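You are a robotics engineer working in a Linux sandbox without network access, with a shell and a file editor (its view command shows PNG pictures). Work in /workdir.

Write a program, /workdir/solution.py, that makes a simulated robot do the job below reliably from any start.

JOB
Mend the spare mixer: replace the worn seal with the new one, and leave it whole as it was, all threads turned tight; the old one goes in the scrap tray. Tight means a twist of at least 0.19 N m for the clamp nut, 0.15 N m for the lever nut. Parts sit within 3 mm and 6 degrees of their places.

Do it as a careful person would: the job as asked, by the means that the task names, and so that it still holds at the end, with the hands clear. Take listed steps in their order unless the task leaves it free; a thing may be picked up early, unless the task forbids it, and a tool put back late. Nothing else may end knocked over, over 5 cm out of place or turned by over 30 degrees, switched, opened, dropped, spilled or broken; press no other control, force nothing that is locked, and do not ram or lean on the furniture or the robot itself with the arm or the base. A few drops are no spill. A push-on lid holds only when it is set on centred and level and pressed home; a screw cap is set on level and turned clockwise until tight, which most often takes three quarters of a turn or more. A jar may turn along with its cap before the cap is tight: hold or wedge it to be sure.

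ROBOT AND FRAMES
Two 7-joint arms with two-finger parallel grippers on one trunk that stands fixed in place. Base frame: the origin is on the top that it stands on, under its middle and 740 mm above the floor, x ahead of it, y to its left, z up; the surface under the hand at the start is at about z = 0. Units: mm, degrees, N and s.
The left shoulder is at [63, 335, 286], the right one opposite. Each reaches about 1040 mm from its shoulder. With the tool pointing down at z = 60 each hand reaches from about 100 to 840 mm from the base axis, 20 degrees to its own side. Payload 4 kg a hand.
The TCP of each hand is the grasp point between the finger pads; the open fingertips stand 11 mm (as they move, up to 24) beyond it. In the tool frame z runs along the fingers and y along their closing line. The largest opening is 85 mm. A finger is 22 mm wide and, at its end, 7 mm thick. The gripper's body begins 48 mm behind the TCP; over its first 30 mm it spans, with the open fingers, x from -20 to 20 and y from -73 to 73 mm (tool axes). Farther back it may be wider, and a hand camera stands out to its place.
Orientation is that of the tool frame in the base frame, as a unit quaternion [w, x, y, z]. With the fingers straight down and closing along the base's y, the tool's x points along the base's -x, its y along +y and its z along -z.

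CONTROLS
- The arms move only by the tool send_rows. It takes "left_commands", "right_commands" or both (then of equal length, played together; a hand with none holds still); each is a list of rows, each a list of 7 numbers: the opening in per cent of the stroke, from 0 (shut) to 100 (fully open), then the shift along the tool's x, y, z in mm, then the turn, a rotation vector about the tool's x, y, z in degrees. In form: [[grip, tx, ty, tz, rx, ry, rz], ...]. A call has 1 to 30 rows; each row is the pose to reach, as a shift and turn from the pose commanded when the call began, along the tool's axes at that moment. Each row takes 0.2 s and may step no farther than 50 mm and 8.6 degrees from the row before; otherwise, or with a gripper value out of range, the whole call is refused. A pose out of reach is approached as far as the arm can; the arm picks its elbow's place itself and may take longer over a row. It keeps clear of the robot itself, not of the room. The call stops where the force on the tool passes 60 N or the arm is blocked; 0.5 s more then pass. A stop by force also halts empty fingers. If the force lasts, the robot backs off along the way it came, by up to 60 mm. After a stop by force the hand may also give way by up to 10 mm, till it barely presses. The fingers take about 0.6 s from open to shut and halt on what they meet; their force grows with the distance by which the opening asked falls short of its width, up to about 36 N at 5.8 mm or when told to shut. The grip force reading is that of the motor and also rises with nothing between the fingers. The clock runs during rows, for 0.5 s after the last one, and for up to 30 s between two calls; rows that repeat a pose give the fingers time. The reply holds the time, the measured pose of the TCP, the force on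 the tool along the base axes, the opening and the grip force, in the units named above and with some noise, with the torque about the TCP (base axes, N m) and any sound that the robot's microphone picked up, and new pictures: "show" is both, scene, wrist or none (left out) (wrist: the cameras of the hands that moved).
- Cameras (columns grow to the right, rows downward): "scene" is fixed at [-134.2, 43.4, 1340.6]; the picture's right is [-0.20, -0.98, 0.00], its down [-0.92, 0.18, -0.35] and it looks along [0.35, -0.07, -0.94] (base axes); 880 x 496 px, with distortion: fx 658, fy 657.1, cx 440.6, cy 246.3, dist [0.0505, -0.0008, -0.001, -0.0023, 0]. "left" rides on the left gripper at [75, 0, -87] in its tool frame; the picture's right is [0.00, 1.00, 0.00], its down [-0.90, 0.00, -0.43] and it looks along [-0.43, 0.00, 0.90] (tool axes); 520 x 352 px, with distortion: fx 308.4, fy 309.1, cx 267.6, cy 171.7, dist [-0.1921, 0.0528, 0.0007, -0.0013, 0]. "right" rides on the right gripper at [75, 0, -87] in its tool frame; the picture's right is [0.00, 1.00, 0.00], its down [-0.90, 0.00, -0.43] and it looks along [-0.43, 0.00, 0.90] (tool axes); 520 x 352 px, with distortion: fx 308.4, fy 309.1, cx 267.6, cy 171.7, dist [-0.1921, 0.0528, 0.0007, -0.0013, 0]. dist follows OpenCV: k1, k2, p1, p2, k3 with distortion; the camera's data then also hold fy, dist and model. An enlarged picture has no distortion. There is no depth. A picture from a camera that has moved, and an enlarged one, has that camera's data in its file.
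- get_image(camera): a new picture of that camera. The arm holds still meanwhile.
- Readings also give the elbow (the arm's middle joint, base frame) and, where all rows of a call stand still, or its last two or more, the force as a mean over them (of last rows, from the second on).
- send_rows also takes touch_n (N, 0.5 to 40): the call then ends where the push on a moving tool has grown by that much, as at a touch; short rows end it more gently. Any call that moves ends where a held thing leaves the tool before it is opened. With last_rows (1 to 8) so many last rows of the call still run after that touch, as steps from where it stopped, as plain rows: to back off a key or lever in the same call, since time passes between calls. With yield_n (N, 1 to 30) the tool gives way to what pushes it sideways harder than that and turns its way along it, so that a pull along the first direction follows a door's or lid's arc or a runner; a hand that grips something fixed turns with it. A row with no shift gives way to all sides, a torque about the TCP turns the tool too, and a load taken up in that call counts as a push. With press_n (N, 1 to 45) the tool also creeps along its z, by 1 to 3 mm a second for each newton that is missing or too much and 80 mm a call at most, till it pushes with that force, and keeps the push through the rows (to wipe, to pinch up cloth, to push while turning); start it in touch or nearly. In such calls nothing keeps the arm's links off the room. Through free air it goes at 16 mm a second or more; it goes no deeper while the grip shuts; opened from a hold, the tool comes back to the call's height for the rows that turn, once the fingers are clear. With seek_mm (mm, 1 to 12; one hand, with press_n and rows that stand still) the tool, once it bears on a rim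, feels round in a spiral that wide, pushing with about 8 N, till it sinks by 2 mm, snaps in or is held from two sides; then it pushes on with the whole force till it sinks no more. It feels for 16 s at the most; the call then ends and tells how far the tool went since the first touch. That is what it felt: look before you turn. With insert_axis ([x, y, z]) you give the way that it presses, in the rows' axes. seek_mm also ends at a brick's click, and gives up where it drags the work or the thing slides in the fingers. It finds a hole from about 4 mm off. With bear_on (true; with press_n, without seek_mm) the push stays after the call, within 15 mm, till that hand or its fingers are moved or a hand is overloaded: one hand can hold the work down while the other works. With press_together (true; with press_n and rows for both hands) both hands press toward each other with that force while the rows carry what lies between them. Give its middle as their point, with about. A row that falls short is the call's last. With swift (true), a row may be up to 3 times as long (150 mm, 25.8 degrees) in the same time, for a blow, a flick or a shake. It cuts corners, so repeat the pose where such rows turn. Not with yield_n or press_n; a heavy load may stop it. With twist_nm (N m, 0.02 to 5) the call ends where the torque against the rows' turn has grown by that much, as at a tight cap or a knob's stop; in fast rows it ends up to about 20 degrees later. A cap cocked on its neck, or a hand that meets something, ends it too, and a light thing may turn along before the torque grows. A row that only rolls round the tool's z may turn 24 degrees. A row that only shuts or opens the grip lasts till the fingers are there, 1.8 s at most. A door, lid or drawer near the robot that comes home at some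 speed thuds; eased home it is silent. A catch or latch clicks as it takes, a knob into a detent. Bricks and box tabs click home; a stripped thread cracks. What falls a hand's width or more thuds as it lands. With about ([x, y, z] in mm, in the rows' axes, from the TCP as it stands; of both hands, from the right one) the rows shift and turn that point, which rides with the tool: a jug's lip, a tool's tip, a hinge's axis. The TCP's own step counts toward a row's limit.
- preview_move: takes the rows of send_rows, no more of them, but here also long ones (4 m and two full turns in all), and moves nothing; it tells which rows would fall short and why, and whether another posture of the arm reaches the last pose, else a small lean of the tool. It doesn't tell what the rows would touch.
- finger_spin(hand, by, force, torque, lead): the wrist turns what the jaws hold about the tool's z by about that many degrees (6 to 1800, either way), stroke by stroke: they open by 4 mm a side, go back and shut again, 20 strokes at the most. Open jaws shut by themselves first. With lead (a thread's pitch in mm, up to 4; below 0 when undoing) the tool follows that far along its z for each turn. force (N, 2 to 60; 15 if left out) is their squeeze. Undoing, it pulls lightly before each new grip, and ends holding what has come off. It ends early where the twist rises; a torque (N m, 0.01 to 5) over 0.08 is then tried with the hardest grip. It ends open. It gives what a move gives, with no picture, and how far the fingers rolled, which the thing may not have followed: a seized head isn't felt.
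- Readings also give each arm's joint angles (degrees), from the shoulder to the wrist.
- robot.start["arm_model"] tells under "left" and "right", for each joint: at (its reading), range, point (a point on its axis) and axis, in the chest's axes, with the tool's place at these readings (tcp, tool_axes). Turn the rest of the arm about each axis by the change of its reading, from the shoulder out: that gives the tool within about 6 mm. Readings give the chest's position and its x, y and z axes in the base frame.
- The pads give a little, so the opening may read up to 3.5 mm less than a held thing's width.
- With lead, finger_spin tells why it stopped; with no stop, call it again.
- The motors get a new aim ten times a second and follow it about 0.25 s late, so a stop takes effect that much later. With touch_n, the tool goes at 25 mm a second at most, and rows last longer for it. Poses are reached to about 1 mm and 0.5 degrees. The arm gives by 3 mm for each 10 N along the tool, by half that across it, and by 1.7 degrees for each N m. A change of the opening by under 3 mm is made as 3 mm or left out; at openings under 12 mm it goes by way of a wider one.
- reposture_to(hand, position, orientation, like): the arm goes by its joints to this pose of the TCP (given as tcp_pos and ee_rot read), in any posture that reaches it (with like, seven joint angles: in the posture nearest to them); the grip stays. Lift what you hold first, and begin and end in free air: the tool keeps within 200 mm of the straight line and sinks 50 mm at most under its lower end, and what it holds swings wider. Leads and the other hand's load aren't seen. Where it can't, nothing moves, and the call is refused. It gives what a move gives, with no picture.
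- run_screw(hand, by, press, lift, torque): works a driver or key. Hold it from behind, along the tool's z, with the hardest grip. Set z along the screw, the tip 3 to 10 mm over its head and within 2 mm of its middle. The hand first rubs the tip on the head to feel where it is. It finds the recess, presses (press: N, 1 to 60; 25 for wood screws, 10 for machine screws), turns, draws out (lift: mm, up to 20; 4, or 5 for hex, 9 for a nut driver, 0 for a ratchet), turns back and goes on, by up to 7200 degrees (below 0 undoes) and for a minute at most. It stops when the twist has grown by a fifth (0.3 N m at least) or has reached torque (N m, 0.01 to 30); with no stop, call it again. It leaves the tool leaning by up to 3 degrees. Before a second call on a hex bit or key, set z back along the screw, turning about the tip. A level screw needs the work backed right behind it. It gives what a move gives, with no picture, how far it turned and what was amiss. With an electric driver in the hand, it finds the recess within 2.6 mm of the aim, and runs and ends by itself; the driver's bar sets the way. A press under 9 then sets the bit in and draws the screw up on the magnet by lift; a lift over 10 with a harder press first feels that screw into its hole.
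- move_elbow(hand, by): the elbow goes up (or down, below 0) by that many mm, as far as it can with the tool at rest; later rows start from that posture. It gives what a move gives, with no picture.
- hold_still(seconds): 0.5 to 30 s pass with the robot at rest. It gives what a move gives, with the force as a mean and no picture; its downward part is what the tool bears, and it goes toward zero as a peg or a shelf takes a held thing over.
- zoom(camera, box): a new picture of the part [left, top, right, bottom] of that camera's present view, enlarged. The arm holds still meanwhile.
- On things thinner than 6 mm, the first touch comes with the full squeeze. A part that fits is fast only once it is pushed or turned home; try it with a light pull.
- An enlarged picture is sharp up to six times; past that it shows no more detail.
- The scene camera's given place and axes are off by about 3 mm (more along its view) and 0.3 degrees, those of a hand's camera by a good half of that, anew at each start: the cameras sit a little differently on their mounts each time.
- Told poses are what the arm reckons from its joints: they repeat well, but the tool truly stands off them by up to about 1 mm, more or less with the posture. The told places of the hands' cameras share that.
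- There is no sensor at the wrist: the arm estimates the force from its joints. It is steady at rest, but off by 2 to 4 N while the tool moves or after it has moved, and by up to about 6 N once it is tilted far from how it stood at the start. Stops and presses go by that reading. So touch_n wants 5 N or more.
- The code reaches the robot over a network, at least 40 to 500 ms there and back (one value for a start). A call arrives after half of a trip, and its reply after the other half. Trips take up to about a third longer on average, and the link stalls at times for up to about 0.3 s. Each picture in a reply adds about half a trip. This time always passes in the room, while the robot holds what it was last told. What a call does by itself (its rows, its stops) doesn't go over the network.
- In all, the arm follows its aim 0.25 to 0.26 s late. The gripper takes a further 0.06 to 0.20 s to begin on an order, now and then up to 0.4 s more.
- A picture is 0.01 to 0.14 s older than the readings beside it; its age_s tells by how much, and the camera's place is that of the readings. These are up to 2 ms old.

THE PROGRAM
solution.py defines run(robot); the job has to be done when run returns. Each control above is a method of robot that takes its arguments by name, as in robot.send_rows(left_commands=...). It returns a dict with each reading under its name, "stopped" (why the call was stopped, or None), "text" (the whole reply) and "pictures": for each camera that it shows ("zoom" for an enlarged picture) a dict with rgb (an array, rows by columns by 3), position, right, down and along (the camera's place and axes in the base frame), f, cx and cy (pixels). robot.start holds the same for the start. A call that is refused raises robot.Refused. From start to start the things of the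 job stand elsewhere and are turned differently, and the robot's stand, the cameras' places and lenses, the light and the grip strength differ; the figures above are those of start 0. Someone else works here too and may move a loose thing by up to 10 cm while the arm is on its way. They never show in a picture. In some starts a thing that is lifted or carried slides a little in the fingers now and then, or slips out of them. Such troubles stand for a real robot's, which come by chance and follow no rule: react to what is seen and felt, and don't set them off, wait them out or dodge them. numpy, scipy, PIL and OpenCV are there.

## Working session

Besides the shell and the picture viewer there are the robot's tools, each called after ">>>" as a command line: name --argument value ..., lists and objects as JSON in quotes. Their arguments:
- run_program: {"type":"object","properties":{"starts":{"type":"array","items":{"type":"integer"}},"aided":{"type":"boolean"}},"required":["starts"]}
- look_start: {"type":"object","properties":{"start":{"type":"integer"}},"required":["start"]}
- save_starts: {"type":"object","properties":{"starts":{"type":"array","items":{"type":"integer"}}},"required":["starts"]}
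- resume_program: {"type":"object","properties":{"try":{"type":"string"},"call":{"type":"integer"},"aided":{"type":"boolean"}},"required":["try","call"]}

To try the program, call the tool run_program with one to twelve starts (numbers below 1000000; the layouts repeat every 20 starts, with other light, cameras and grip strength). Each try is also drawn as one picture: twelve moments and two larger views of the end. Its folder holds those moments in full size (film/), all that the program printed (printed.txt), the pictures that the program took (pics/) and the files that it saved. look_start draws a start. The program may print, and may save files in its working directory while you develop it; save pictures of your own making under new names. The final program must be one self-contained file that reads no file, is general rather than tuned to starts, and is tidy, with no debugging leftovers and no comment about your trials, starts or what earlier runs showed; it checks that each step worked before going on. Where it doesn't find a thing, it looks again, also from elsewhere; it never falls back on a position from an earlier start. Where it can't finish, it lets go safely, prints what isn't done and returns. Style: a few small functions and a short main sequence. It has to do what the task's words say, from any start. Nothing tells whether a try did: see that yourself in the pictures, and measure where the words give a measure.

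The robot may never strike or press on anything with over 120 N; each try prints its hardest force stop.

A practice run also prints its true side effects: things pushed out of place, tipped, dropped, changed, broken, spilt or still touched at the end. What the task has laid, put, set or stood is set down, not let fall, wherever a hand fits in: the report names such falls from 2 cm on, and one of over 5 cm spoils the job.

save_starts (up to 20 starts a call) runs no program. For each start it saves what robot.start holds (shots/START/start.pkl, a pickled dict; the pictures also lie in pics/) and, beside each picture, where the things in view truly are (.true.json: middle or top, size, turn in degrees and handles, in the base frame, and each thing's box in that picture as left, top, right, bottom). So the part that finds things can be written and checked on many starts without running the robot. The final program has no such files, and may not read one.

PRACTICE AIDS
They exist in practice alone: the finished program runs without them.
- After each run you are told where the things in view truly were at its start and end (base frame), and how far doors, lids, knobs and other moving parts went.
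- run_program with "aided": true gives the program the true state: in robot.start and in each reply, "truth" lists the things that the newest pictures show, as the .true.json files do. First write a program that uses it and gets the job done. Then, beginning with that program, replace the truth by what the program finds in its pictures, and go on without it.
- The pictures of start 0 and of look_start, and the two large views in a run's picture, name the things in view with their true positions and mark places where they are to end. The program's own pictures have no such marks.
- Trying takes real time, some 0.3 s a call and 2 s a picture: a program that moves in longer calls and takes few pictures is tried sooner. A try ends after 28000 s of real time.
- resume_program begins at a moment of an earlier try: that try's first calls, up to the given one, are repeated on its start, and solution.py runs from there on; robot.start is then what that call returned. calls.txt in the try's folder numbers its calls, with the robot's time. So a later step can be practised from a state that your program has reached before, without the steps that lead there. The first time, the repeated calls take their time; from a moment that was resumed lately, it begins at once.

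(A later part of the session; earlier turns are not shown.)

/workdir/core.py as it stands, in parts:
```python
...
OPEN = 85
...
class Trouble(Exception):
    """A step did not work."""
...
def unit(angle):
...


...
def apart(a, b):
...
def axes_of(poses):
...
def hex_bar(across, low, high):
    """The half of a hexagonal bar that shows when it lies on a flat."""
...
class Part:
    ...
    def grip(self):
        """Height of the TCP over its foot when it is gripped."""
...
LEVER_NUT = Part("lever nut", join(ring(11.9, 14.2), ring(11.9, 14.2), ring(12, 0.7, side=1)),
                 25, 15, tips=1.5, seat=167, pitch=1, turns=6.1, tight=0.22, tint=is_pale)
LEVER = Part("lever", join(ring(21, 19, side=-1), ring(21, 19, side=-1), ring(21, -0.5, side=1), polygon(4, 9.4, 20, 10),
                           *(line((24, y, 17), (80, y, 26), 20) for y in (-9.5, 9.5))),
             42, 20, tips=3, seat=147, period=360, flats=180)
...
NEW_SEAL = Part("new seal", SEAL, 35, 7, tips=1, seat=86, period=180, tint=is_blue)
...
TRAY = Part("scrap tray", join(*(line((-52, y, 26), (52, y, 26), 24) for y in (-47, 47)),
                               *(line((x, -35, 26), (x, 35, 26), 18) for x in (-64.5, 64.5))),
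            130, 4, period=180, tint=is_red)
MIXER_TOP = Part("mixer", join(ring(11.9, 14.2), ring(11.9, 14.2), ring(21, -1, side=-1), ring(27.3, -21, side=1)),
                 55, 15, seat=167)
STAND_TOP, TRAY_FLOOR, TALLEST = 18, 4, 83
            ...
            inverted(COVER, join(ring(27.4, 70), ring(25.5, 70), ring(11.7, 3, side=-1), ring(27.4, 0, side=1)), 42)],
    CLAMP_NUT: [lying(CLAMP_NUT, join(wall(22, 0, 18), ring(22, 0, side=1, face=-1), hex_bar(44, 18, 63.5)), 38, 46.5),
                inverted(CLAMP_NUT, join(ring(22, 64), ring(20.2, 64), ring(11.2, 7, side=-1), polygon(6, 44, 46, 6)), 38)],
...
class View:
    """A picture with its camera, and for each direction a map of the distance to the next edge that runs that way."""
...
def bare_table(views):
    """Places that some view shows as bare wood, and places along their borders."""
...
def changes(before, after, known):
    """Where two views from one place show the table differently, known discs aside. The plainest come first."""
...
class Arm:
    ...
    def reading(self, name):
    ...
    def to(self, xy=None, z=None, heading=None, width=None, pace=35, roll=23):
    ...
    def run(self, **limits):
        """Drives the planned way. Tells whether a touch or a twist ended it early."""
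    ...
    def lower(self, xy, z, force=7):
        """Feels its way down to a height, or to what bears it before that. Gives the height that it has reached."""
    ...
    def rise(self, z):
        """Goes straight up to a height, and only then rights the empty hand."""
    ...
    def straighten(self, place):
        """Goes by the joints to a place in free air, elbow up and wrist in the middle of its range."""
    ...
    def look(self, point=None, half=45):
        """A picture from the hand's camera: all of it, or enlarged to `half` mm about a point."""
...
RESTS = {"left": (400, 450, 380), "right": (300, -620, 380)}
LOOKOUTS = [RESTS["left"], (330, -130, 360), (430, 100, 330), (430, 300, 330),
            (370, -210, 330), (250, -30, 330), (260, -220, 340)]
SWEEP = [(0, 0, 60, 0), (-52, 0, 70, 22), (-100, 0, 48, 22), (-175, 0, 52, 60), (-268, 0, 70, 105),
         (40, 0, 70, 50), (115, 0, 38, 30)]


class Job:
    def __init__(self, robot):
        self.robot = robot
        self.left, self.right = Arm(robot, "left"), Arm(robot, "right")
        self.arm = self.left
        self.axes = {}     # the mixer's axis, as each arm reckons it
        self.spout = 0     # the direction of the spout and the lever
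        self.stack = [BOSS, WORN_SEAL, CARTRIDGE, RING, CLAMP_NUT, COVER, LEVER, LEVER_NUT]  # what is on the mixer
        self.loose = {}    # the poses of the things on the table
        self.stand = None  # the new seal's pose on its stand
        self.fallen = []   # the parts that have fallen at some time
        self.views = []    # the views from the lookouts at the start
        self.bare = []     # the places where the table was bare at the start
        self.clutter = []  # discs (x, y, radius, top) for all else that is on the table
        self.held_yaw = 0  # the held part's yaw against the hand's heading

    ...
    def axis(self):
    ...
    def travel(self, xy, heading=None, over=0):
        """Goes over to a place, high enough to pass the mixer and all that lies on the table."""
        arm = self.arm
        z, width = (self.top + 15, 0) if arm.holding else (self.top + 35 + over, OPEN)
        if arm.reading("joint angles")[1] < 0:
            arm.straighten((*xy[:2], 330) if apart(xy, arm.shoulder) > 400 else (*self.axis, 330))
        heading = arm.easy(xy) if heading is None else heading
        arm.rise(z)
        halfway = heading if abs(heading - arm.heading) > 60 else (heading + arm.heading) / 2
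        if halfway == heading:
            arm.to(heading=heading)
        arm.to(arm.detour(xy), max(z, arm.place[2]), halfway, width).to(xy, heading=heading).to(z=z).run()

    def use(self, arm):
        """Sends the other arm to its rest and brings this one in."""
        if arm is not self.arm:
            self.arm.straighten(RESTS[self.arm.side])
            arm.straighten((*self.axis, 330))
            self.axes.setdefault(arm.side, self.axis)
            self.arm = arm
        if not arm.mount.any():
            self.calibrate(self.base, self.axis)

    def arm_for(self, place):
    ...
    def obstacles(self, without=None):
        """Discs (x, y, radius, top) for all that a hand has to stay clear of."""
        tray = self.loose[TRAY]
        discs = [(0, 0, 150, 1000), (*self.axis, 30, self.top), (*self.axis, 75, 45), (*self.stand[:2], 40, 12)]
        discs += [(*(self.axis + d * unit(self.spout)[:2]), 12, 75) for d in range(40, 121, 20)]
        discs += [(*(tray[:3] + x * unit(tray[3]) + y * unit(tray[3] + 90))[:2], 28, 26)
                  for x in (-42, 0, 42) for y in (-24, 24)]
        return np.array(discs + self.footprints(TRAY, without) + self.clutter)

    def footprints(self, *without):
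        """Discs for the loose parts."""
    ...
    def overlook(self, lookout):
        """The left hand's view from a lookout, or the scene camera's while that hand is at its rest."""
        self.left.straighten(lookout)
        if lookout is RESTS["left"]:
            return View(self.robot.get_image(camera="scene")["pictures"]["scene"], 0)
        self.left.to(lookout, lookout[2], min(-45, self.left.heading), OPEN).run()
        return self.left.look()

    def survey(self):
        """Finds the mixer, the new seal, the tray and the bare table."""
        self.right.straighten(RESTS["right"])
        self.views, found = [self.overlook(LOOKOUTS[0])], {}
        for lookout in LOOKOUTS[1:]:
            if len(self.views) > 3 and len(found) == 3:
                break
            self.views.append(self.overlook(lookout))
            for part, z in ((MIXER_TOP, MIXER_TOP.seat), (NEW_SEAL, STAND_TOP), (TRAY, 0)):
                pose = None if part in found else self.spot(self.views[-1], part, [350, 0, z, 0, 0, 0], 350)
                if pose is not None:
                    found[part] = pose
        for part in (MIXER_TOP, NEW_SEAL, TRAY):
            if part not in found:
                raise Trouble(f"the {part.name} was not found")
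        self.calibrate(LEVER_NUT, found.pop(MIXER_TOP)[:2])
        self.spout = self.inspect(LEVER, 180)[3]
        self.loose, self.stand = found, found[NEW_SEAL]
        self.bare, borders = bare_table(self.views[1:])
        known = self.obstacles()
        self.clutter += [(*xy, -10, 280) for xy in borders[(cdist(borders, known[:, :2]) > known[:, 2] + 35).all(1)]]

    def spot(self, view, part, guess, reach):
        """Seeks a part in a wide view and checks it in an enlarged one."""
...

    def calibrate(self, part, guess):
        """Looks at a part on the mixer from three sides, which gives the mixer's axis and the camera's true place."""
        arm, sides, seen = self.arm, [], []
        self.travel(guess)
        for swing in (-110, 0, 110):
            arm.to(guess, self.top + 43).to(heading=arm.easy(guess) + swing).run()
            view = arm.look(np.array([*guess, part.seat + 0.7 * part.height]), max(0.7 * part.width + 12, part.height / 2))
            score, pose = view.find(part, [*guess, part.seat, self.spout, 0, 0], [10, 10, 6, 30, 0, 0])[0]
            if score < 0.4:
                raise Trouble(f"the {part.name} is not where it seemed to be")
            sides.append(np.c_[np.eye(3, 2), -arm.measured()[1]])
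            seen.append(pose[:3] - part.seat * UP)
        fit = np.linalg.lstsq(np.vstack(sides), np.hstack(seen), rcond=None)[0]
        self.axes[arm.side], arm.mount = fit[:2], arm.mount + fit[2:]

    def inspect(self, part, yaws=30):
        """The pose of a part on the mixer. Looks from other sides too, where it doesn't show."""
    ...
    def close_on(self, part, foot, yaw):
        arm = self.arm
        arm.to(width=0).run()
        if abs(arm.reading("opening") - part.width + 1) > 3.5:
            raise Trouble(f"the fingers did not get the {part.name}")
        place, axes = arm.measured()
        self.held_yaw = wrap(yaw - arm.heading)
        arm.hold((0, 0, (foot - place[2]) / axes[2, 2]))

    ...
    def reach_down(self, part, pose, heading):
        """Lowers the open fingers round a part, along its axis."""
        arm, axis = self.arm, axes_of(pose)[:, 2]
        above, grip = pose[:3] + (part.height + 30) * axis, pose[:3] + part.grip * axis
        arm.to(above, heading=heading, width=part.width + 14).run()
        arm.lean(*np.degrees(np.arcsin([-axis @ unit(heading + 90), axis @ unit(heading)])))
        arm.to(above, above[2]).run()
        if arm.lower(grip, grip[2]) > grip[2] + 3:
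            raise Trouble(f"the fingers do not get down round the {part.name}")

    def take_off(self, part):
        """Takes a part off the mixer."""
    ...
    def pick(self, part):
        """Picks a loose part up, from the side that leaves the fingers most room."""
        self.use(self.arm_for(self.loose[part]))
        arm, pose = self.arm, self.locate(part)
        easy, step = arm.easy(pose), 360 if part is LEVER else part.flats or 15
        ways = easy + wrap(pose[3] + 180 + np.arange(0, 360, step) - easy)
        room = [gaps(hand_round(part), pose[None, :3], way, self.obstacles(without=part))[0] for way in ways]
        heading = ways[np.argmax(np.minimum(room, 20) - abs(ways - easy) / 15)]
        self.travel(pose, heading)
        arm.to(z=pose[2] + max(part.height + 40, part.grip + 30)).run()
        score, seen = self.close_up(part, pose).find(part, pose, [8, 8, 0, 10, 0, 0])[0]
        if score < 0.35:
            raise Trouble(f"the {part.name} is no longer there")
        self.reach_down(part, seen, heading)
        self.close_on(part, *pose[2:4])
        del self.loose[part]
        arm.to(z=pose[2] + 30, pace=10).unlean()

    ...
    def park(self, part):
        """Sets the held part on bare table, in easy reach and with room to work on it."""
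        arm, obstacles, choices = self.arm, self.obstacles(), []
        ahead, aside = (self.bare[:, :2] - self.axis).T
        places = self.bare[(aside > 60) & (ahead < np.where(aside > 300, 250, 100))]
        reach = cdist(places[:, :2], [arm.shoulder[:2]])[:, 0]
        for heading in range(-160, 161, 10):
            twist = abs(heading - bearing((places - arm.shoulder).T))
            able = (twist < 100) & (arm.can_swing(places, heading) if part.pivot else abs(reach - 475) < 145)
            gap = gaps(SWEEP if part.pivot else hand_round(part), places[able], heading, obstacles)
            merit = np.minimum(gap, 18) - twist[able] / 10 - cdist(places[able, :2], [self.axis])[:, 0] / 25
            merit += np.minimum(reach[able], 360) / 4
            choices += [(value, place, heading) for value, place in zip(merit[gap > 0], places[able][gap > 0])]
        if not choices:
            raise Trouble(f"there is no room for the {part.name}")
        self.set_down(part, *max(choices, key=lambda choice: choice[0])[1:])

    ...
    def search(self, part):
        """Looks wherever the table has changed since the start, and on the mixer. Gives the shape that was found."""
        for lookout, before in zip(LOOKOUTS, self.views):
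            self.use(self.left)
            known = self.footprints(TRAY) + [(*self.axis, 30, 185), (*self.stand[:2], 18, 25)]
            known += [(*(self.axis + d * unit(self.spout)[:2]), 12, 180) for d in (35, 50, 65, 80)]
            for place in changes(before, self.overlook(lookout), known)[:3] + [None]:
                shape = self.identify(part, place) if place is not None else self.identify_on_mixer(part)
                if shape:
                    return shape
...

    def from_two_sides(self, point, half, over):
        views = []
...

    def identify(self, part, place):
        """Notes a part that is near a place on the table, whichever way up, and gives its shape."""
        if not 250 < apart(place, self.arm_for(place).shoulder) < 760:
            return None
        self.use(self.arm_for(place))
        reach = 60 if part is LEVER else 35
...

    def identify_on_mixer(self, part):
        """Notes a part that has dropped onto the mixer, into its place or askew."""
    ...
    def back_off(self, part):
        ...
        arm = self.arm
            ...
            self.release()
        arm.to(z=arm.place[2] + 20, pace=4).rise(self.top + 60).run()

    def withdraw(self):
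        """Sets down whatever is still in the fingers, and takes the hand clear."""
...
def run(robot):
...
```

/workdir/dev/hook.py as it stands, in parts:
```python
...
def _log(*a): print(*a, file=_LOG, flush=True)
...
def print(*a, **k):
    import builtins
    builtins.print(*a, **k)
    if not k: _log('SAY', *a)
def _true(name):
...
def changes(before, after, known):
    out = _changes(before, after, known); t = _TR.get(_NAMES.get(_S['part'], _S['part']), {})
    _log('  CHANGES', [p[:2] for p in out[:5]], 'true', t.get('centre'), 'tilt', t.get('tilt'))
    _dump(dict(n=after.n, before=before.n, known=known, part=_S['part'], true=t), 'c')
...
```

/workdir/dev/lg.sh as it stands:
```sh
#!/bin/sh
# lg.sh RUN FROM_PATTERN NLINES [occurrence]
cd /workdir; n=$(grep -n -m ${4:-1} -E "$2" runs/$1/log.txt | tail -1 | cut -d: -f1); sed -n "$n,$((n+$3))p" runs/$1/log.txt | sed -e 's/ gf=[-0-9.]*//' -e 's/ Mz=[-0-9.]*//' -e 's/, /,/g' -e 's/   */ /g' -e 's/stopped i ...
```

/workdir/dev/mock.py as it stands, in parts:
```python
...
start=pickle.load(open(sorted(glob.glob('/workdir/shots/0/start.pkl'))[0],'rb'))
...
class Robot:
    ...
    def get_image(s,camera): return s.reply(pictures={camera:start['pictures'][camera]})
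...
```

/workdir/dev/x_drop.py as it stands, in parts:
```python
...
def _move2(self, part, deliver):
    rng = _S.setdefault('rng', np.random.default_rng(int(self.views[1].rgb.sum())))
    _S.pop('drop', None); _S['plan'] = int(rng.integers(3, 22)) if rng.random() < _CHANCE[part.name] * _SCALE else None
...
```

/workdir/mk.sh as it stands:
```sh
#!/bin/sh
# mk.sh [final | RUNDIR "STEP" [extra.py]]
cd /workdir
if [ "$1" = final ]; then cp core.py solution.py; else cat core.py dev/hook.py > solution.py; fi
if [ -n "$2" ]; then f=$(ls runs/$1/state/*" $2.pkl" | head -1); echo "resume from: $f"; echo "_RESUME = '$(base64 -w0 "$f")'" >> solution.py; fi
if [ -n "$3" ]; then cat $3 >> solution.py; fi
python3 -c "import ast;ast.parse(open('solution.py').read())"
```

```bash
cd /workdir; python3 - <<'E'
s=open('core.py').read()
def rep(old,new,n=1):
    global s
    assert s.count(old)>=1,old
    s=s.replace(old,new)
rep('hex_bar(44, 18, 63.5)), 38, 46.5)','hex_bar(43, 18, 63.5)), 38, 48)')
rep('''LOOKOUTS = [RESTS["left"], (330, -130, 360), (430, 100, 330), (430, 300, 330),
            (370, -210, 330), (250, -30, 330), (260, -220, 340)]
SWEEP = [(0, 0, 60, 0), (-52, 0, 70, 22), (-100, 0, 48, 22), (-175, 0, 52, 60), (-268, 0, 70, 105),
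         (40, 0, 70, 50), (115, 0, 38, 30)]
''','''# Places and headings from which the left hand's camera takes in the table, and more for what it misses there.
LOOKOUTS = [(330, -130, 360, -60), (400, -50, 340, 60), (430, 100, 330, -45), (430, 300, 330, -45), None]
SPARE_LOOKOUTS = [(370, -210, 330, -60), (250, -30, 330, -60), (260, -220, 340, -70)]
# Discs (x, y, radius, bottom) for the room that the hand takes as it swings to stand a part up.
SWEEP = [(0, 0, 60, 0), (-52, 0, 70, 22), (-100, 0, 48, 22), (-175, 0, 52, 60), (-268, 0, 70, 105),
         (40, 0, 70, 50), (115, 0, 38, 30)]
''')
rep('''        z, width = (self.top + 15, 0) if arm.holding else (self.top + 35 + over, OPEN)
''','''        xy = np.minimum(xy[:2], [self.axis[0] + 220, np.inf])  # off the wall behind the mixer
        z, width = (self.top + 15, 0) if arm.holding else (self.top + 35 + over, OPEN)
''')
rep('''arm.straighten((*xy[:2], 330) if''','''arm.straighten((*xy, 330) if''')
rep('''halfway, width).to(xy, heading=heading).to(z=z).run()''','''halfway, width).to(xy, z, heading).run()''')
rep('''        discs = [(0, 0, 150, 1000), (*self.axis, 30, self.top), (*self.axis, 75, 45), (*self.stand[:2], 40, 12)]
''','''        discs = [(0, 0, 150, 1000), (*self.axis, 30, self.top), (*self.axis, 75, 45), (*self.stand[:2], 40, 12)]
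''')
rep('''        discs += [(*(tray[:3] + x * unit(tray[3]) + y * unit(tray[3] + 90))[:2], 28, 26)
                  for x in (-42, 0, 42) for y in (-24, 24)]
''','''        discs += [(x, y, 5, z) for x, y, z in tray[:3] + TRAY.outline[0] @ axes_of(tray).T]
''')
rep('''        """The left hand's view from a lookout, or the scene camera's while that hand is at its rest."""
        self.left.straighten(lookout)
        if lookout is RESTS["left"]:
            return View(self.robot.get_image(camera="scene")["pictures"]["scene"], 0)
        self.left.to(lookout, lookout[2], min(-45, self.left.heading), OPEN).run()
        return self.left.look()
''','''        """The left hand's view from a lookout; without one, the scene camera's while that hand is at its rest."""
        x, y, z, heading = lookout or (*RESTS["left"], 0)
        self.left.straighten((x, y, z))
        self.left.to((x, y), z, heading, OPEN).run()
        return self.left.look() if lookout else View(self.robot.get_image(camera="scene")["pictures"]["scene"], 0)
''')
rep('''        self.views, found = [self.overlook(LOOKOUTS[0])], {}
        for lookout in LOOKOUTS[1:]:
            if len(self.views) > 3 and len(found) == 3:
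                break
            self.views.append(self.overlook(lookout))
            for part, z in ((MIXER_TOP, MIXER_TOP.seat), (NEW_SEAL, STAND_TOP), (TRAY, 0)):
                pose = None if part in found else self.spot(self.views[-1], part, [350, 0, z, 0, 0, 0], 350)
                if pose is not None:
                    found[part] = pose
        for part in (MIXER_TOP, NEW_SEAL, TRAY):
            if part not in found:
                raise Trouble(f"the {part.name} was not found")
        self.calibrate(LEVER_NUT, found.pop(MIXER_TOP)[:2])
        self.spout = self.inspect(LEVER, 180)[3]
        self.loose, self.stand = found, found[NEW_SEAL]
        self.bare, borders = bare_table(self.views[1:])
''','''        sought, found = {MIXER_TOP: MIXER_TOP.seat, NEW_SEAL: STAND_TOP, TRAY: 0}, {}
        for lookout in LOOKOUTS[::-1] + SPARE_LOOKOUTS:
            if sought or lookout in LOOKOUTS:
                self.views[lookout] = view = self.overlook(lookout)
            for part in list(sought) if lookout else ():
                found[part] = self.spot(view, part, [350, 0, sought[part], 0, 0, 0], 350)
                if found[part] is not None:
                    del sought[part]
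        if sought:
            raise Trouble(f"the {next(iter(sought)).name} was not found")
        self.axes["left"] = found.pop(MIXER_TOP)[:2]
        self.calibrate(LEVER_NUT)
        self.spout = self.inspect(LEVER, 180)[3]
        self.loose, self.stand = found, found[NEW_SEAL]
        self.bare, borders = bare_table([view for lookout, view in self.views.items() if lookout])
''')
rep("self.views = []    # the views","self.views = {}    # the views")
rep('''    def calibrate(self, part, guess):
''','''    def calibrate(self, part):
''')
rep("arm, sides, seen = self.arm, [], []","arm, guess, sides, seen = self.arm, self.axis, [], []")
rep("self.calibrate(self.base, self.axis)","self.calibrate(self.base)")
rep('''if abs(arm.reading("opening") - part.width + 1) > 3.5:''','''if abs(arm.reading("opening") - part.width + 1) > max(3.5, 0.11 * part.width):''')
rep('''        if arm.lower(grip, grip[2]) > grip[2] + 3:
''','''        if arm.lower(grip, grip[2]) > grip[2] + 3:
            self.clutter += [(*(grip + side * (part.width / 2 + 10) * unit(heading + 90))[:2], 5, arm.place[2])
                             for side in (1, -1)]
''')
rep('''        arm.to(z=pose[2] + max(part.height + 40, part.grip + 30)).run()
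''','''        hover = pose[2] + max(part.height + 40, part.grip + 30)
        if max(room) > 0:
            arm.to(pose, hover).run()
        elif arm.lower(pose, hover) > hover + 5:
            raise Trouble(f"the hand does not get near the {part.name}")
''')
rep('''        places = self.bare[(aside > 60) & (ahead < np.where(aside > 300, 250, 100))]
''','''        outside = cdist(self.bare, [self.loose[TRAY][:3]])[:, 0] > 70
        places = self.bare[outside & (aside > 60) & (ahead < np.where(aside > 300, 220, 100))]
''')
old=s[s.index('''        """Looks wherever the table has changed'''):s.index("    def from_two_sides")]
rep(old,'''        """Looks on the mixer, and wherever the table has changed since the start. Gives the shape that was found."""
        if self.identify_on_mixer(part):
            return part
        known = self.footprints(TRAY) + [(*self.axis, 30, 185), (*self.stand[:2], 18, 25)]
        known += [(*(self.axis + d * unit(self.spout)[:2]), 12, 180) for d in (35, 50, 65, 80)]
        for lookout in LOOKOUTS:
            self.use(self.left)
            places = changes(self.views[lookout], self.overlook(lookout), known)
            for place in [place for place in places if self.within_reach(place)][:3]:
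                with suppress(Trouble):
                    shape = self.identify(part, place)
                    if shape:
                        return shape
                known.append((*place[:2], 10, 12))
        raise Trouble(f"the {part.name} is nowhere to be seen")

    def within_reach(self, place):
        ahead, aside = place[:2] - self.axis
        return (ahead < (340 if aside > 150 else 180) and aside < 650 and place[0] > 60
                and 250 < apart(place, self.arm_for(place).shoulder) < 720)

''')
rep('''        if not 250 < apart(place, self.arm_for(place).shoulder) < 760:
            return None
''','')
rep('''        arm.to(z=arm.place[2] + 20, pace=4).rise(self.top + 60).run()
''','''        with suppress(Trouble):
            arm.to(z=arm.place[2] + 20, pace=4).rise(self.top + 60).run()
''')
open('core.py','w').write(s)
h=open('dev/x_drop.py').read().replace("self.views[1].rgb","self.views[LOOKOUTS[0]].rgb");open('dev/x_drop.py','w').write(h)
h=open('dev/hook.py').read().replace("_log('  CHANGES', [p[:2] for p in out[:5]],","_log('  CHANGES', [(int(p[0]), int(p[1])) for p in out if _S['job'].within_reach(p)][:5],");open('dev/hook.py','w').write(h)
E
./mk.sh "" "" dev/x_drop.py; cd dev; timeout 280 python3 mock.py 1 | tail -3;  tail -1 /tmp/mock/log.txt | cut -c1-100
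```

```text
thrust ring: it slipped out of the fingers
cartridge: it slipped out of the fingers
cover: it slipped out of the fingers
END 718.4 {'lever nut': None, 'lever': None, 'cover': None, 'clamp nut': None, 'thrust ring': None, 
```

```bash
cd /workdir; sed -i 's/for lookout in LOOKOUTS\[::-1\] + SPARE_LOOKOUTS/for lookout in LOOKOUTS + SPARE_LOOKOUTS/' core.py
cat > dev/x_drop.py <<'E'

_CHANCE = {'lever nut': .4, 'lever': .3, 'cover': .7, 'clamp nut': .7, 'thrust ring': .3, 'cartridge': .7, 'worn seal': .4, 'new seal': .4}
_move = Job.move; _close_on = Job.close_on
def _move2(self, part, deliver):
    rng = _S.setdefault('rng', np.random.default_rng(int(self.views[LOOKOUTS[0]].rgb.sum())))
    if _S.get('lost') and deliver.__name__ == 'put_on': return
    _S.pop('drop', None); _S['plan'] = int(rng.integers(3, 20)) if rng.random() < _CHANCE[part.name] * _SCALE else None
    try: return _move(self, part, deliver)
    except Trouble as e:
        if part in self.stack or deliver.__name__ == 'put_on': raise
        _S['lost'] = True; _log('SAY LOST', e)
        if self.arm.holding: self.withdraw()
def _close_on2(self, *a):
    _close_on(self, *a)
    if _S.get('plan') is not None: _S['drop'] = _S.pop('plan'); _log('  PLAN drop after', _S['drop'])
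Job.move = _move2; Job.close_on = _close_on2; _SCALE = 1.0
E
python3 - <<'E'
h=open('/workdir/dev/hook.py').read()
h=h.replace("    builtins.print(*a, **k)\n    if not k: _log('SAY', *a)","    if k or a[0].startswith(('Given', 'FAILED')): builtins.print(*a, **k)\n    if not k: _log('SAY', *a)")
open('/workdir/dev/hook.py','w').write(h)
E
./mk.sh "" "" dev/x_drop.py; cd dev; timeout 280 python3 mock.py 2 | tail -3;  tail -1 /tmp/mock/log.txt | cut -c1-100
```

```text
END 841.0 {'lever nut': None, 'lever': None, 'cover': None, 'clamp nut': None, 'thrust ring': None, 
```

>>> run_program --starts '[160,165,166,167,169,173]' --aided true

```text
start 160: the program ran to its end; ended at 3397 s after 1109 calls; force stops 0; side effects: none; picture: runs/025_start160/film.png
truly, at the start (base frame, mm): new seal middle [215.0, 46.0, 22.0], turned -119.0 degrees; mixer lever middle [246.0, -120.0, 162.0], turned -90.0 degrees; chrome cover middle [279.0, -120.0, 111.0], turned -90.0 degrees; lever nut middle [279.0, -120.0, 174.0], turned -90.0 degrees; scrap tray top [349.0, 111.0, 4.0], turned -105.0 degrees; yellow plum jar middle [289.0, -380.0, 35.0], turned -90.0 degrees; glass lid middle [309.0, -290.0, 7.0], turned -90.0 degrees; glass lid middle [379.0, -380.0, 7.0], turned -90.0 degrees; cherry jar middle [199.0, -385.0, 35.0], turned -90.0 degrees; spare mixer leaflet middle [538.0, -109.0, 133.0], turned -91.0 degrees; glass lid middle [219.0, -295.0, 7.0], turned -90.0 degrees; yellow plum jar middle [284.0, -470.0, 35.0], turned -90.0 degrees; glass lid middle [374.0, -475.0, 7.0], turned -90.0 degrees; cherry jar middle [194.0, -475.0, 35.0], turned -90.0 degrees; scrap tray middle [349.0, 111.0, 13.0], turned -105.0 degrees
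truly, at the end (base frame, mm): new seal middle [215.0, 46.0, 22.0], turned -119.0 degrees; mixer cartridge middle [340.0, 12.0, 20.0], turned 56.0 degrees; mixer lever middle [420.0, 211.0, 15.0], turned -111.0 degrees; clamp nut middle [323.0, 23.0, 22.0], turned -123.0 degrees; chrome cover middle [397.0, 16.0, 35.0], turned -75.0 degrees; lever nut middle [277.0, 12.0, 8.0], turned 23.0 degrees; worn seal middle [352.0, 120.0, 8.0], turned -40.0 degrees; scrap tray top [351.0, 120.0, 4.0], turned -105.0 degrees; scrap tray middle [351.0, 120.0, 13.0], turned -105.0 degrees; spare mixer leaflet middle [538.0, -109.0, 133.0], turned -91.0 degrees; seal stand middle [215.0, 46.0, 9.0], turned 61.0 degrees; preserving rack middle [289.0, -640.0, 15.0], turned -90.0 degrees; yellow plum jar middle [284.0, -470.0, 35.0], turned -90.0 degrees; preserving leaflet middle [546.0, -640.0, 133.0], turned -90.0 degrees; cherry jar middle [194.0, -475.0, 35.0], turned -90.0 degrees; glass lid middle [374.0, -475.0, 7.0], turned -90.0 degrees

start 165: the program ran to its end; ended at 1986 s after 662 calls; force stops 0; side effects: none; picture: runs/025_start165/film.png
truly, at the start (base frame, mm): new seal middle [329.0, 37.0, 22.0], turned -53.0 degrees; mixer lever middle [346.0, -120.0, 162.0], turned -90.0 degrees; chrome cover middle [379.0, -120.0, 111.0], turned -90.0 degrees; lever nut middle [379.0, -120.0, 174.0], turned -90.0 degrees; scrap tray top [466.0, 68.0, 4.0], turned -120.0 degrees; seal stand middle [329.0, 37.0, 9.0], turned 127.0 degrees; scrap tray middle [466.0, 68.0, 13.0], turned -120.0 degrees; glass lid middle [319.0, -295.0, 7.0], turned -90.0 degrees; glass lid middle [409.0, -290.0, 7.0], turned -90.0 degrees; cherry jar middle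 [299.0, -385.0, 35.0], turned -90.0 degrees; yellow plum jar middle [389.0, -380.0, 35.0], turned -90.0 degrees
truly, at the end (base frame, mm): new seal middle [329.0, 37.0, 22.0], turned -53.0 degrees; mixer cartridge middle [596.0, 290.0, 17.0], turned 90.0 degrees; thrust ring middle [531.0, 181.0, 4.0], turned -52.0 degrees; mixer lever middle [361.0, 138.0, 15.0], turned -122.0 degrees; clamp nut middle [211.0, -58.0, 32.0], turned 140.0 degrees; chrome cover middle [445.0, 270.0, 35.0], turned -35.0 degrees; lever nut middle [240.0, 2.0, 8.0], turned 29.0 degrees; worn seal middle [474.0, 74.0, 8.0], turned -62.0 degrees; scrap tray top [473.0, 71.0, 4.0], turned -121.0 degrees; scrap tray middle [473.0, 71.0, 13.0], turned -121.0 degrees; spare mixer leaflet middle [653.0, -137.0, 133.0], turned -90.0 degrees; seal stand middle [329.0, 37.0, 9.0], turned 127.0 degrees; cherry jar middle [294.0, -475.0, 35.0], turned -90.0 degrees; preserving rack middle [389.0, -640.0, 15.0], turned -90.0 degrees; yellow plum jar middle [384.0, -470.0, 35.0], turned -90.0 degrees; cherry jar middle [299.0, -385.0, 35.0], turned -90.0 degrees

start 166: the program ran to its end; ended at 447 s after 220 calls; force stops 0; side effects: mixer seal worn was dropped, not set down; picture: runs/025_start166/film.png
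truly, at the start (base frame, mm): new seal middle [302.0, 83.0, 22.0], turned -97.0 degrees; mixer lever middle [296.0, -70.0, 162.0], turned -90.0 degrees; chrome cover middle [329.0, -70.0, 111.0], turned -90.0 degrees; lever nut middle [329.0, -70.0, 174.0], turned -90.0 degrees; scrap tray top [413.0, 168.0, 4.0], turned -94.0 degrees; scrap tray middle [413.0, 168.0, 13.0], turned -94.0 degrees; seal stand middle [302.0, 83.0, 9.0], turned 83.0 degrees; spare mixer leaflet middle [597.0, -98.0, 133.0], turned -90.0 degrees
truly, at the end (base frame, mm): new seal middle [302.0, 83.0, 22.0], turned -97.0 degrees; mixer cartridge middle [410.0, 17.0, 42.0], turned -122.0 degrees; thrust ring middle [480.0, 359.0, 4.0], turned -31.0 degrees; mixer lever middle [235.0, 52.0, 15.0], turned -171.0 degrees; clamp nut middle [421.0, 279.0, 32.0], turned 20.0 degrees; chrome cover middle [512.0, 238.0, 35.0], turned -44.0 degrees; lever nut middle [389.0, 58.0, 8.0], turned 9.0 degrees; worn seal middle [436.0, 159.0, 8.0], turned -50.0 degrees; scrap tray top [413.0, 168.0, 4.0], turned -94.0 degrees; seal stand middle [302.0, 83.0, 9.0], turned 83.0 degrees; spare mixer leaflet middle [597.0, -98.0, 133.0], turned -90.0 degrees; glass lid middle [359.0, -240.0, 7.0], turned -90.0 degrees; glass lid middle [269.0, -245.0, 7.0], turned -90.0 degrees; preserving rack middle [339.0, -590.0, 15.0], turned -90.0 degrees; yellow plum jar middle [339.0, -330.0, 35.0], turned -90.0 degrees; cherry jar middle [249.0, -335.0, 35.0], turned -90.0 degrees
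Given up: the worn seal could not be handled.

start 167: the program ran to its end; ended at 1014 s after 403 calls; force stops 0; side effects: none; picture: runs/025_start167/film.png
truly, at the start (base frame, mm): new seal middle [228.0, -45.0, 22.0], turned -91.0 degrees; mixer lever middle [346.0, -120.0, 162.0], turned -90.0 degrees; chrome cover middle [379.0, -120.0, 111.0], turned -90.0 degrees; lever nut middle [379.0, -120.0, 174.0], turned -90.0 degrees; scrap tray top [440.0, 127.0, 4.0], turned -95.0 degrees; yellow plum jar middle [389.0, -380.0, 35.0], turned -90.0 degrees; scrap tray middle [440.0, 127.0, 13.0], turned -95.0 degrees; cherry jar middle [299.0, -385.0, 35.0], turned -90.0 degrees; glass lid middle [409.0, -290.0, 7.0], turned -90.0 degrees; glass lid middle [319.0, -295.0, 7.0], turned -90.0 degrees; yellow plum jar middle [384.0, -470.0, 35.0], turned -90.0 degrees; glass lid middle [479.0, -380.0, 7.0], turned -90.0 degrees; seal stand middle [228.0, -45.0, 9.0], turned 89.0 degrees; cherry jar middle [294.0, -475.0, 35.0], turned -90.0 degrees; spare mixer leaflet middle [649.0, -62.0, 133.0], turned -89.0 degrees; glass lid middle [474.0, -475.0, 7.0], turned -90.0 degrees
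truly, at the end (base frame, mm): new seal middle [380.0, -120.0, 90.0], turned -91.0 degrees; mixer cartridge middle [596.0, 327.0, 18.0], turned 80.0 degrees; thrust ring middle [523.0, 230.0, 4.0], turned -40.0 degrees; mixer lever middle [290.0, 45.0, 15.0], turned -141.0 degrees; clamp nut middle [342.0, 79.0, 32.0], turned -10.0 degrees; chrome cover middle [449.0, 9.0, 35.0], turned -58.0 degrees; lever nut middle [366.0, 6.0, 8.0], turned 36.0 degrees; worn seal middle [442.0, 129.0, 8.0], turned -37.0 degrees; scrap tray top [441.0, 130.0, 4.0], turned -95.0 degrees; cherry jar middle [294.0, -475.0, 35.0], turned -90.0 degrees; preserving rack middle [389.0, -640.0, 15.0], turned -90.0 degrees; yellow plum jar middle [384.0, -470.0, 35.0], turned -90.0 degrees; scrap tray middle [441.0, 130.0, 13.0], turned -95.0 degrees; cherry jar middle [299.0, -385.0, 35.0], turned -90.0 degrees; yellow plum jar middle [389.0, -380.0, 35.0], turned -90.0 degrees; glass lid middle [474.0, -475.0, 7.0], turned -90.0 degrees
Given up: the cartridge could not be handled.

start 169: the program ran to its end; ended at 813 s after 347 calls; force stops 0; side effects: mixer seal worn was dropped, not set down; picture: runs/025_start169/film.png
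truly, at the start (base frame, mm): new seal middle [306.0, 39.0, 22.0], turned -108.0 degrees; mixer lever middle [346.0, -120.0, 162.0], turned -90.0 degrees; chrome cover middle [379.0, -120.0, 111.0], turned -90.0 degrees; lever nut middle [379.0, -120.0, 174.0], turned -90.0 degrees; scrap tray top [448.0, 126.0, 4.0], turned -105.0 degrees; yellow plum jar middle [389.0, -380.0, 35.0], turned -90.0 degrees; cherry jar middle [299.0, -385.0, 35.0], turned -90.0 degrees; glass lid middle [409.0, -290.0, 7.0], turned -90.0 degrees; glass lid middle [319.0, -295.0, 7.0], turned -90.0 degrees; yellow plum jar middle [384.0, -470.0, 35.0], turned -90.0 degrees; glass lid middle [479.0, -380.0, 7.0], turned -90.0 degrees; cherry jar middle [294.0, -475.0, 35.0], turned -90.0 degrees; spare mixer leaflet middle [636.0, -147.0, 133.0], turned -88.0 degrees; glass lid middle [474.0, -475.0, 7.0], turned -90.0 degrees; scrap tray middle [448.0, 126.0, 13.0], turned -105.0 degrees; seal stand middle [306.0, 39.0, 9.0], turned 72.0 degrees
truly, at the end (base frame, mm): new seal middle [306.0, 39.0, 22.0], turned -108.0 degrees; mixer cartridge middle [411.0, 240.0, 42.0], turned -53.0 degrees; thrust ring middle [550.0, 190.0, 4.0], turned -40.0 degrees; mixer lever middle [326.0, 151.0, 15.0], turned -131.0 degrees; clamp nut middle [441.0, 10.0, 32.0], turned 110.0 degrees; chrome cover middle [220.0, 11.0, 35.0], turned -48.0 degrees; lever nut middle [391.0, 11.0, 8.0], turned 20.0 degrees; worn seal middle [448.0, 124.0, 8.0], turned -42.0 degrees; scrap tray top [448.0, 126.0, 4.0], turned -105.0 degrees; spare mixer leaflet middle [636.0, -147.0, 133.0], turned -88.0 degrees; glass lid middle [409.0, -290.0, 7.0], turned -90.0 degrees; seal stand middle [306.0, 39.0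, 9.0], turned 72.0 degrees; glass lid middle [319.0, -295.0, 7.0], turned -90.0 degrees; cherry jar middle [294.0, -475.0, 35.0], turned -90.0 degrees; preserving rack middle [389.0, -640.0, 15.0], turned -90.0 degrees; yellow plum jar middle [384.0, -470.0, 35.0], turned -90.0 degrees
Given up: the worn seal could not be handled.

start 173: the program ran to its end; ended at 733 s after 322 calls; force stops 0; side effects: none; picture: runs/025_start173/film.png
truly, at the start (base frame, mm): new seal middle [235.0, 108.0, 22.0], turned -110.0 degrees; mixer lever middle [246.0, -70.0, 162.0], turned -90.0 degrees; chrome cover middle [279.0, -70.0, 111.0], turned -90.0 degrees; lever nut middle [279.0, -70.0, 174.0], turned -90.0 degrees; scrap tray top [363.0, 102.0, 4.0], turned -84.0 degrees; spare mixer leaflet middle [543.0, -45.0, 133.0], turned -89.0 degrees; glass lid middle [309.0, -240.0, 7.0], turned -90.0 degrees; yellow plum jar middle [289.0, -330.0, 35.0], turned -90.0 degrees; glass lid middle [379.0, -330.0, 7.0], turned -90.0 degrees; scrap tray middle [363.0, 102.0, 13.0], turned -84.0 degrees; seal stand middle [235.0, 108.0, 9.0], turned 70.0 degrees; glass lid middle [219.0, -245.0, 7.0], turned -90.0 degrees; cherry jar middle [199.0, -335.0, 35.0], turned -90.0 degrees; yellow plum jar middle [284.0, -420.0, 35.0], turned -90.0 degrees; glass lid middle [374.0, -425.0, 7.0], turned -90.0 degrees
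truly, at the end (base frame, mm): new seal middle [235.0, 108.0, 22.0], turned -110.0 degrees; mixer cartridge middle [279.0, -71.0, 135.0], turned -88.0 degrees; thrust ring middle [255.0, 178.0, 4.0], turned -73.0 degrees; mixer lever middle [387.0, 267.0, 15.0], turned -101.0 degrees; clamp nut middle [119.0, 182.0, 22.0], turned -33.0 degrees; chrome cover middle [428.0, 331.0, 35.0], turned -30.0 degrees; lever nut middle [269.0, 49.0, 8.0], turned 158.0 degrees; worn seal middle [279.0, -69.0, 90.0], turned -88.0 degrees; scrap tray top [363.0, 102.0, 4.0], turned -84.0 degrees; spare mixer leaflet middle [543.0, -45.0, 133.0], turned -89.0 degrees; glass lid middle [309.0, -240.0, 7.0], turned -90.0 degrees; glass lid middle [219.0, -245.0, 7.0], turned -90.0 degrees; seal stand middle [235.0, 108.0, 9.0], turned 70.0 degrees; scrap tray middle [363.0, 102.0, 13.0], turned -84.0 degrees; yellow plum jar middle [289.0, -330.0, 35.0], turned -90.0 degrees; cherry jar middle [199.0, -335.0, 35.0], turned -90.0 degrees
Given up: the thrust ring could not be handled.
```

```bash
cd /workdir; cat > dev/say.sh <<'E'
#!/bin/sh
# say.sh RUN : one line per mishap, with the step
cd /workdir; for d in runs/$1*; do echo "## $d"; awk '/^== move/{sub(/ t=.*/,"");step=substr($0,9)} /^== (erect|tip)/{print "   " NR ": " substr($0,4,30)} /^SAY|FAILED|Error/{m=substr($0,1,105); if(m!=last){print NR ": [" step "] " m}; last=m}' $d/log.txt | sed 's/SAY [a-z ]*: //' | head -${N:-26}; done
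E
chmod +x dev/say.sh; dev/say.sh 025
```

```text
## runs/025_start160
113: [cover park] it slipped out of the fingers
176: [clamp nut park] it slipped out of the fingers
202: [clamp nut park] the left arm did not get there: stopped in row 6 (left hand): the held thing left the tool
214: [clamp nut park] the clamp nut is not seen on the mixer
   267: erect clamp nut clamp nut t=46
281: [clamp nut park] the fingers do not get down round the clamp nut
   331: erect clamp nut clamp nut t=58
   393: erect clamp nut clamp nut t=70
409: [clamp nut park] SAY LOST the clamp nut could not be handled
420: [thrust ring park] the thrust ring is not seen on the mixer
528: [thrust ring park] the thrust ring is nowhere to be seen
917: [thrust ring park] SAY LOST the thrust ring could not be handled
929: [cartridge park] the cartridge is not seen on the mixer
1053: [cartridge park] the cartridge is nowhere to be seen
1545: [cartridge park] SAY LOST the cartridge could not be handled
## runs/025_start165
77: [lever nut park] something is in the way of the lever nut
146: [cover park] it slipped out of the fingers
208: [clamp nut park] it slipped out of the fingers
390: [clamp nut park] the clamp nut is nowhere to be seen
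   538: erect clamp nut clamp nut t=10
   559: tip clamp nut t=1101.0 call=35
632: [cartridge park] it slipped out of the fingers
   654: erect cartridge cartridge t=12
   675: tip cartridge t=1272.5 call=43
679: [cartridge park] the left arm did not get there: stopped in row 8 (left hand): the arm was blocked (hand on
   772: erect cartridge cartridge t=15
   793: tip cartridge t=1584.8 call=51
   829: erect cartridge cartridge t=16
   849: tip cartridge t=1705.8 call=55
   885: erect cartridge cartridge t=17
   905: tip cartridge t=1823.9 call=58
   940: erect cartridge cartridge t=19
   960: tip cartridge t=1935.2 call=62
965: [cartridge park] SAY LOST the cartridge could not be handled
975: [worn seal scrap] the fingers did not get the worn seal
## runs/025_start166
220: [worn seal scrap] it slipped out of the fingers
239: [worn seal scrap] the fingers did not get the worn seal
292: [worn seal scrap] SAY Given up: the worn seal could not be handled.
293: [worn seal scrap] SAY Not done: scrap worn seal, put_on new seal, put_on cartridge, put_on thrust ring, put_on clamp nut, p
## runs/025_start167
115: [cover park] it slipped out of the fingers
317: [cartridge put_on] it slipped out of the fingers
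   345: erect cartridge cartridge t=60
378: [cartridge put_on] the fingers do not get down round the cartridge
   398: erect cartridge cartridge t=69
   445: erect cartridge cartridge t=79
   469: tip cartridge t=841.7 call=339
473: [cartridge put_on] the left arm did not get there: stopped in row 8 (left hand): the arm was blocked (hand on
   503: erect cartridge cartridge t=90
522: [cartridge put_on] it slipped out of the fingers
   542: erect cartridge cartridge t=97
   562: tip cartridge t=1004.9 call=40
564: [cartridge put_on] the left arm did not get there: stopped in row 8 (left hand): the arm was blocked (hand on
567: [cartridge put_on] SAY Given up: the cartridge could not be handled.
568: [cartridge put_on] SAY Not done: put_on cartridge, put_on thrust ring, put_on clamp nut, put_on cover, put_on lever, put_on 
## runs/025_start169
69: [lever nut park] it slipped out of the fingers
119: [lever nut park] something is in the way of the lever nut
189: [cover park] it slipped out of the fingers
253: [clamp nut park] it slipped out of the fingers
338: [cartridge park] it slipped out of the fingers
388: [worn seal scrap] it slipped out of the fingers
409: [worn seal scrap] the fingers did not get the worn seal
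461: [worn seal scrap] SAY Given up: the worn seal could not be handled.
462: [worn seal scrap] SAY Not done: scrap worn seal, put_on new seal, put_on cartridge, put_on thrust ring, put_on clamp nut, p
## runs/025_start173
67: [lever nut park] it slipped out of the fingers
137: [cover park] it slipped out of the fingers
219: [clamp nut park] it slipped out of the fingers
   257: erect clamp nut clamp nut t=46
264: [clamp nut park] the right arm did not get there: it fell short
   294: erect clamp nut clamp nut t=52
   330: erect clamp nut clamp nut t=57
340: [clamp nut park] SAY LOST the clamp nut could not be handled
357: [thrust ring park] it slipped out of the fingers
378: [thrust ring park] the thrust ring is not seen on the mixer
399: [thrust ring park] the fingers did not get the thrust ring
451: [thrust ring park] SAY Given up: the thrust ring could not be handled.
452: [thrust ring park] SAY Not done: park thrust ring, park cartridge, scrap worn seal, put_on new seal, put_on cartridge, put_o
```

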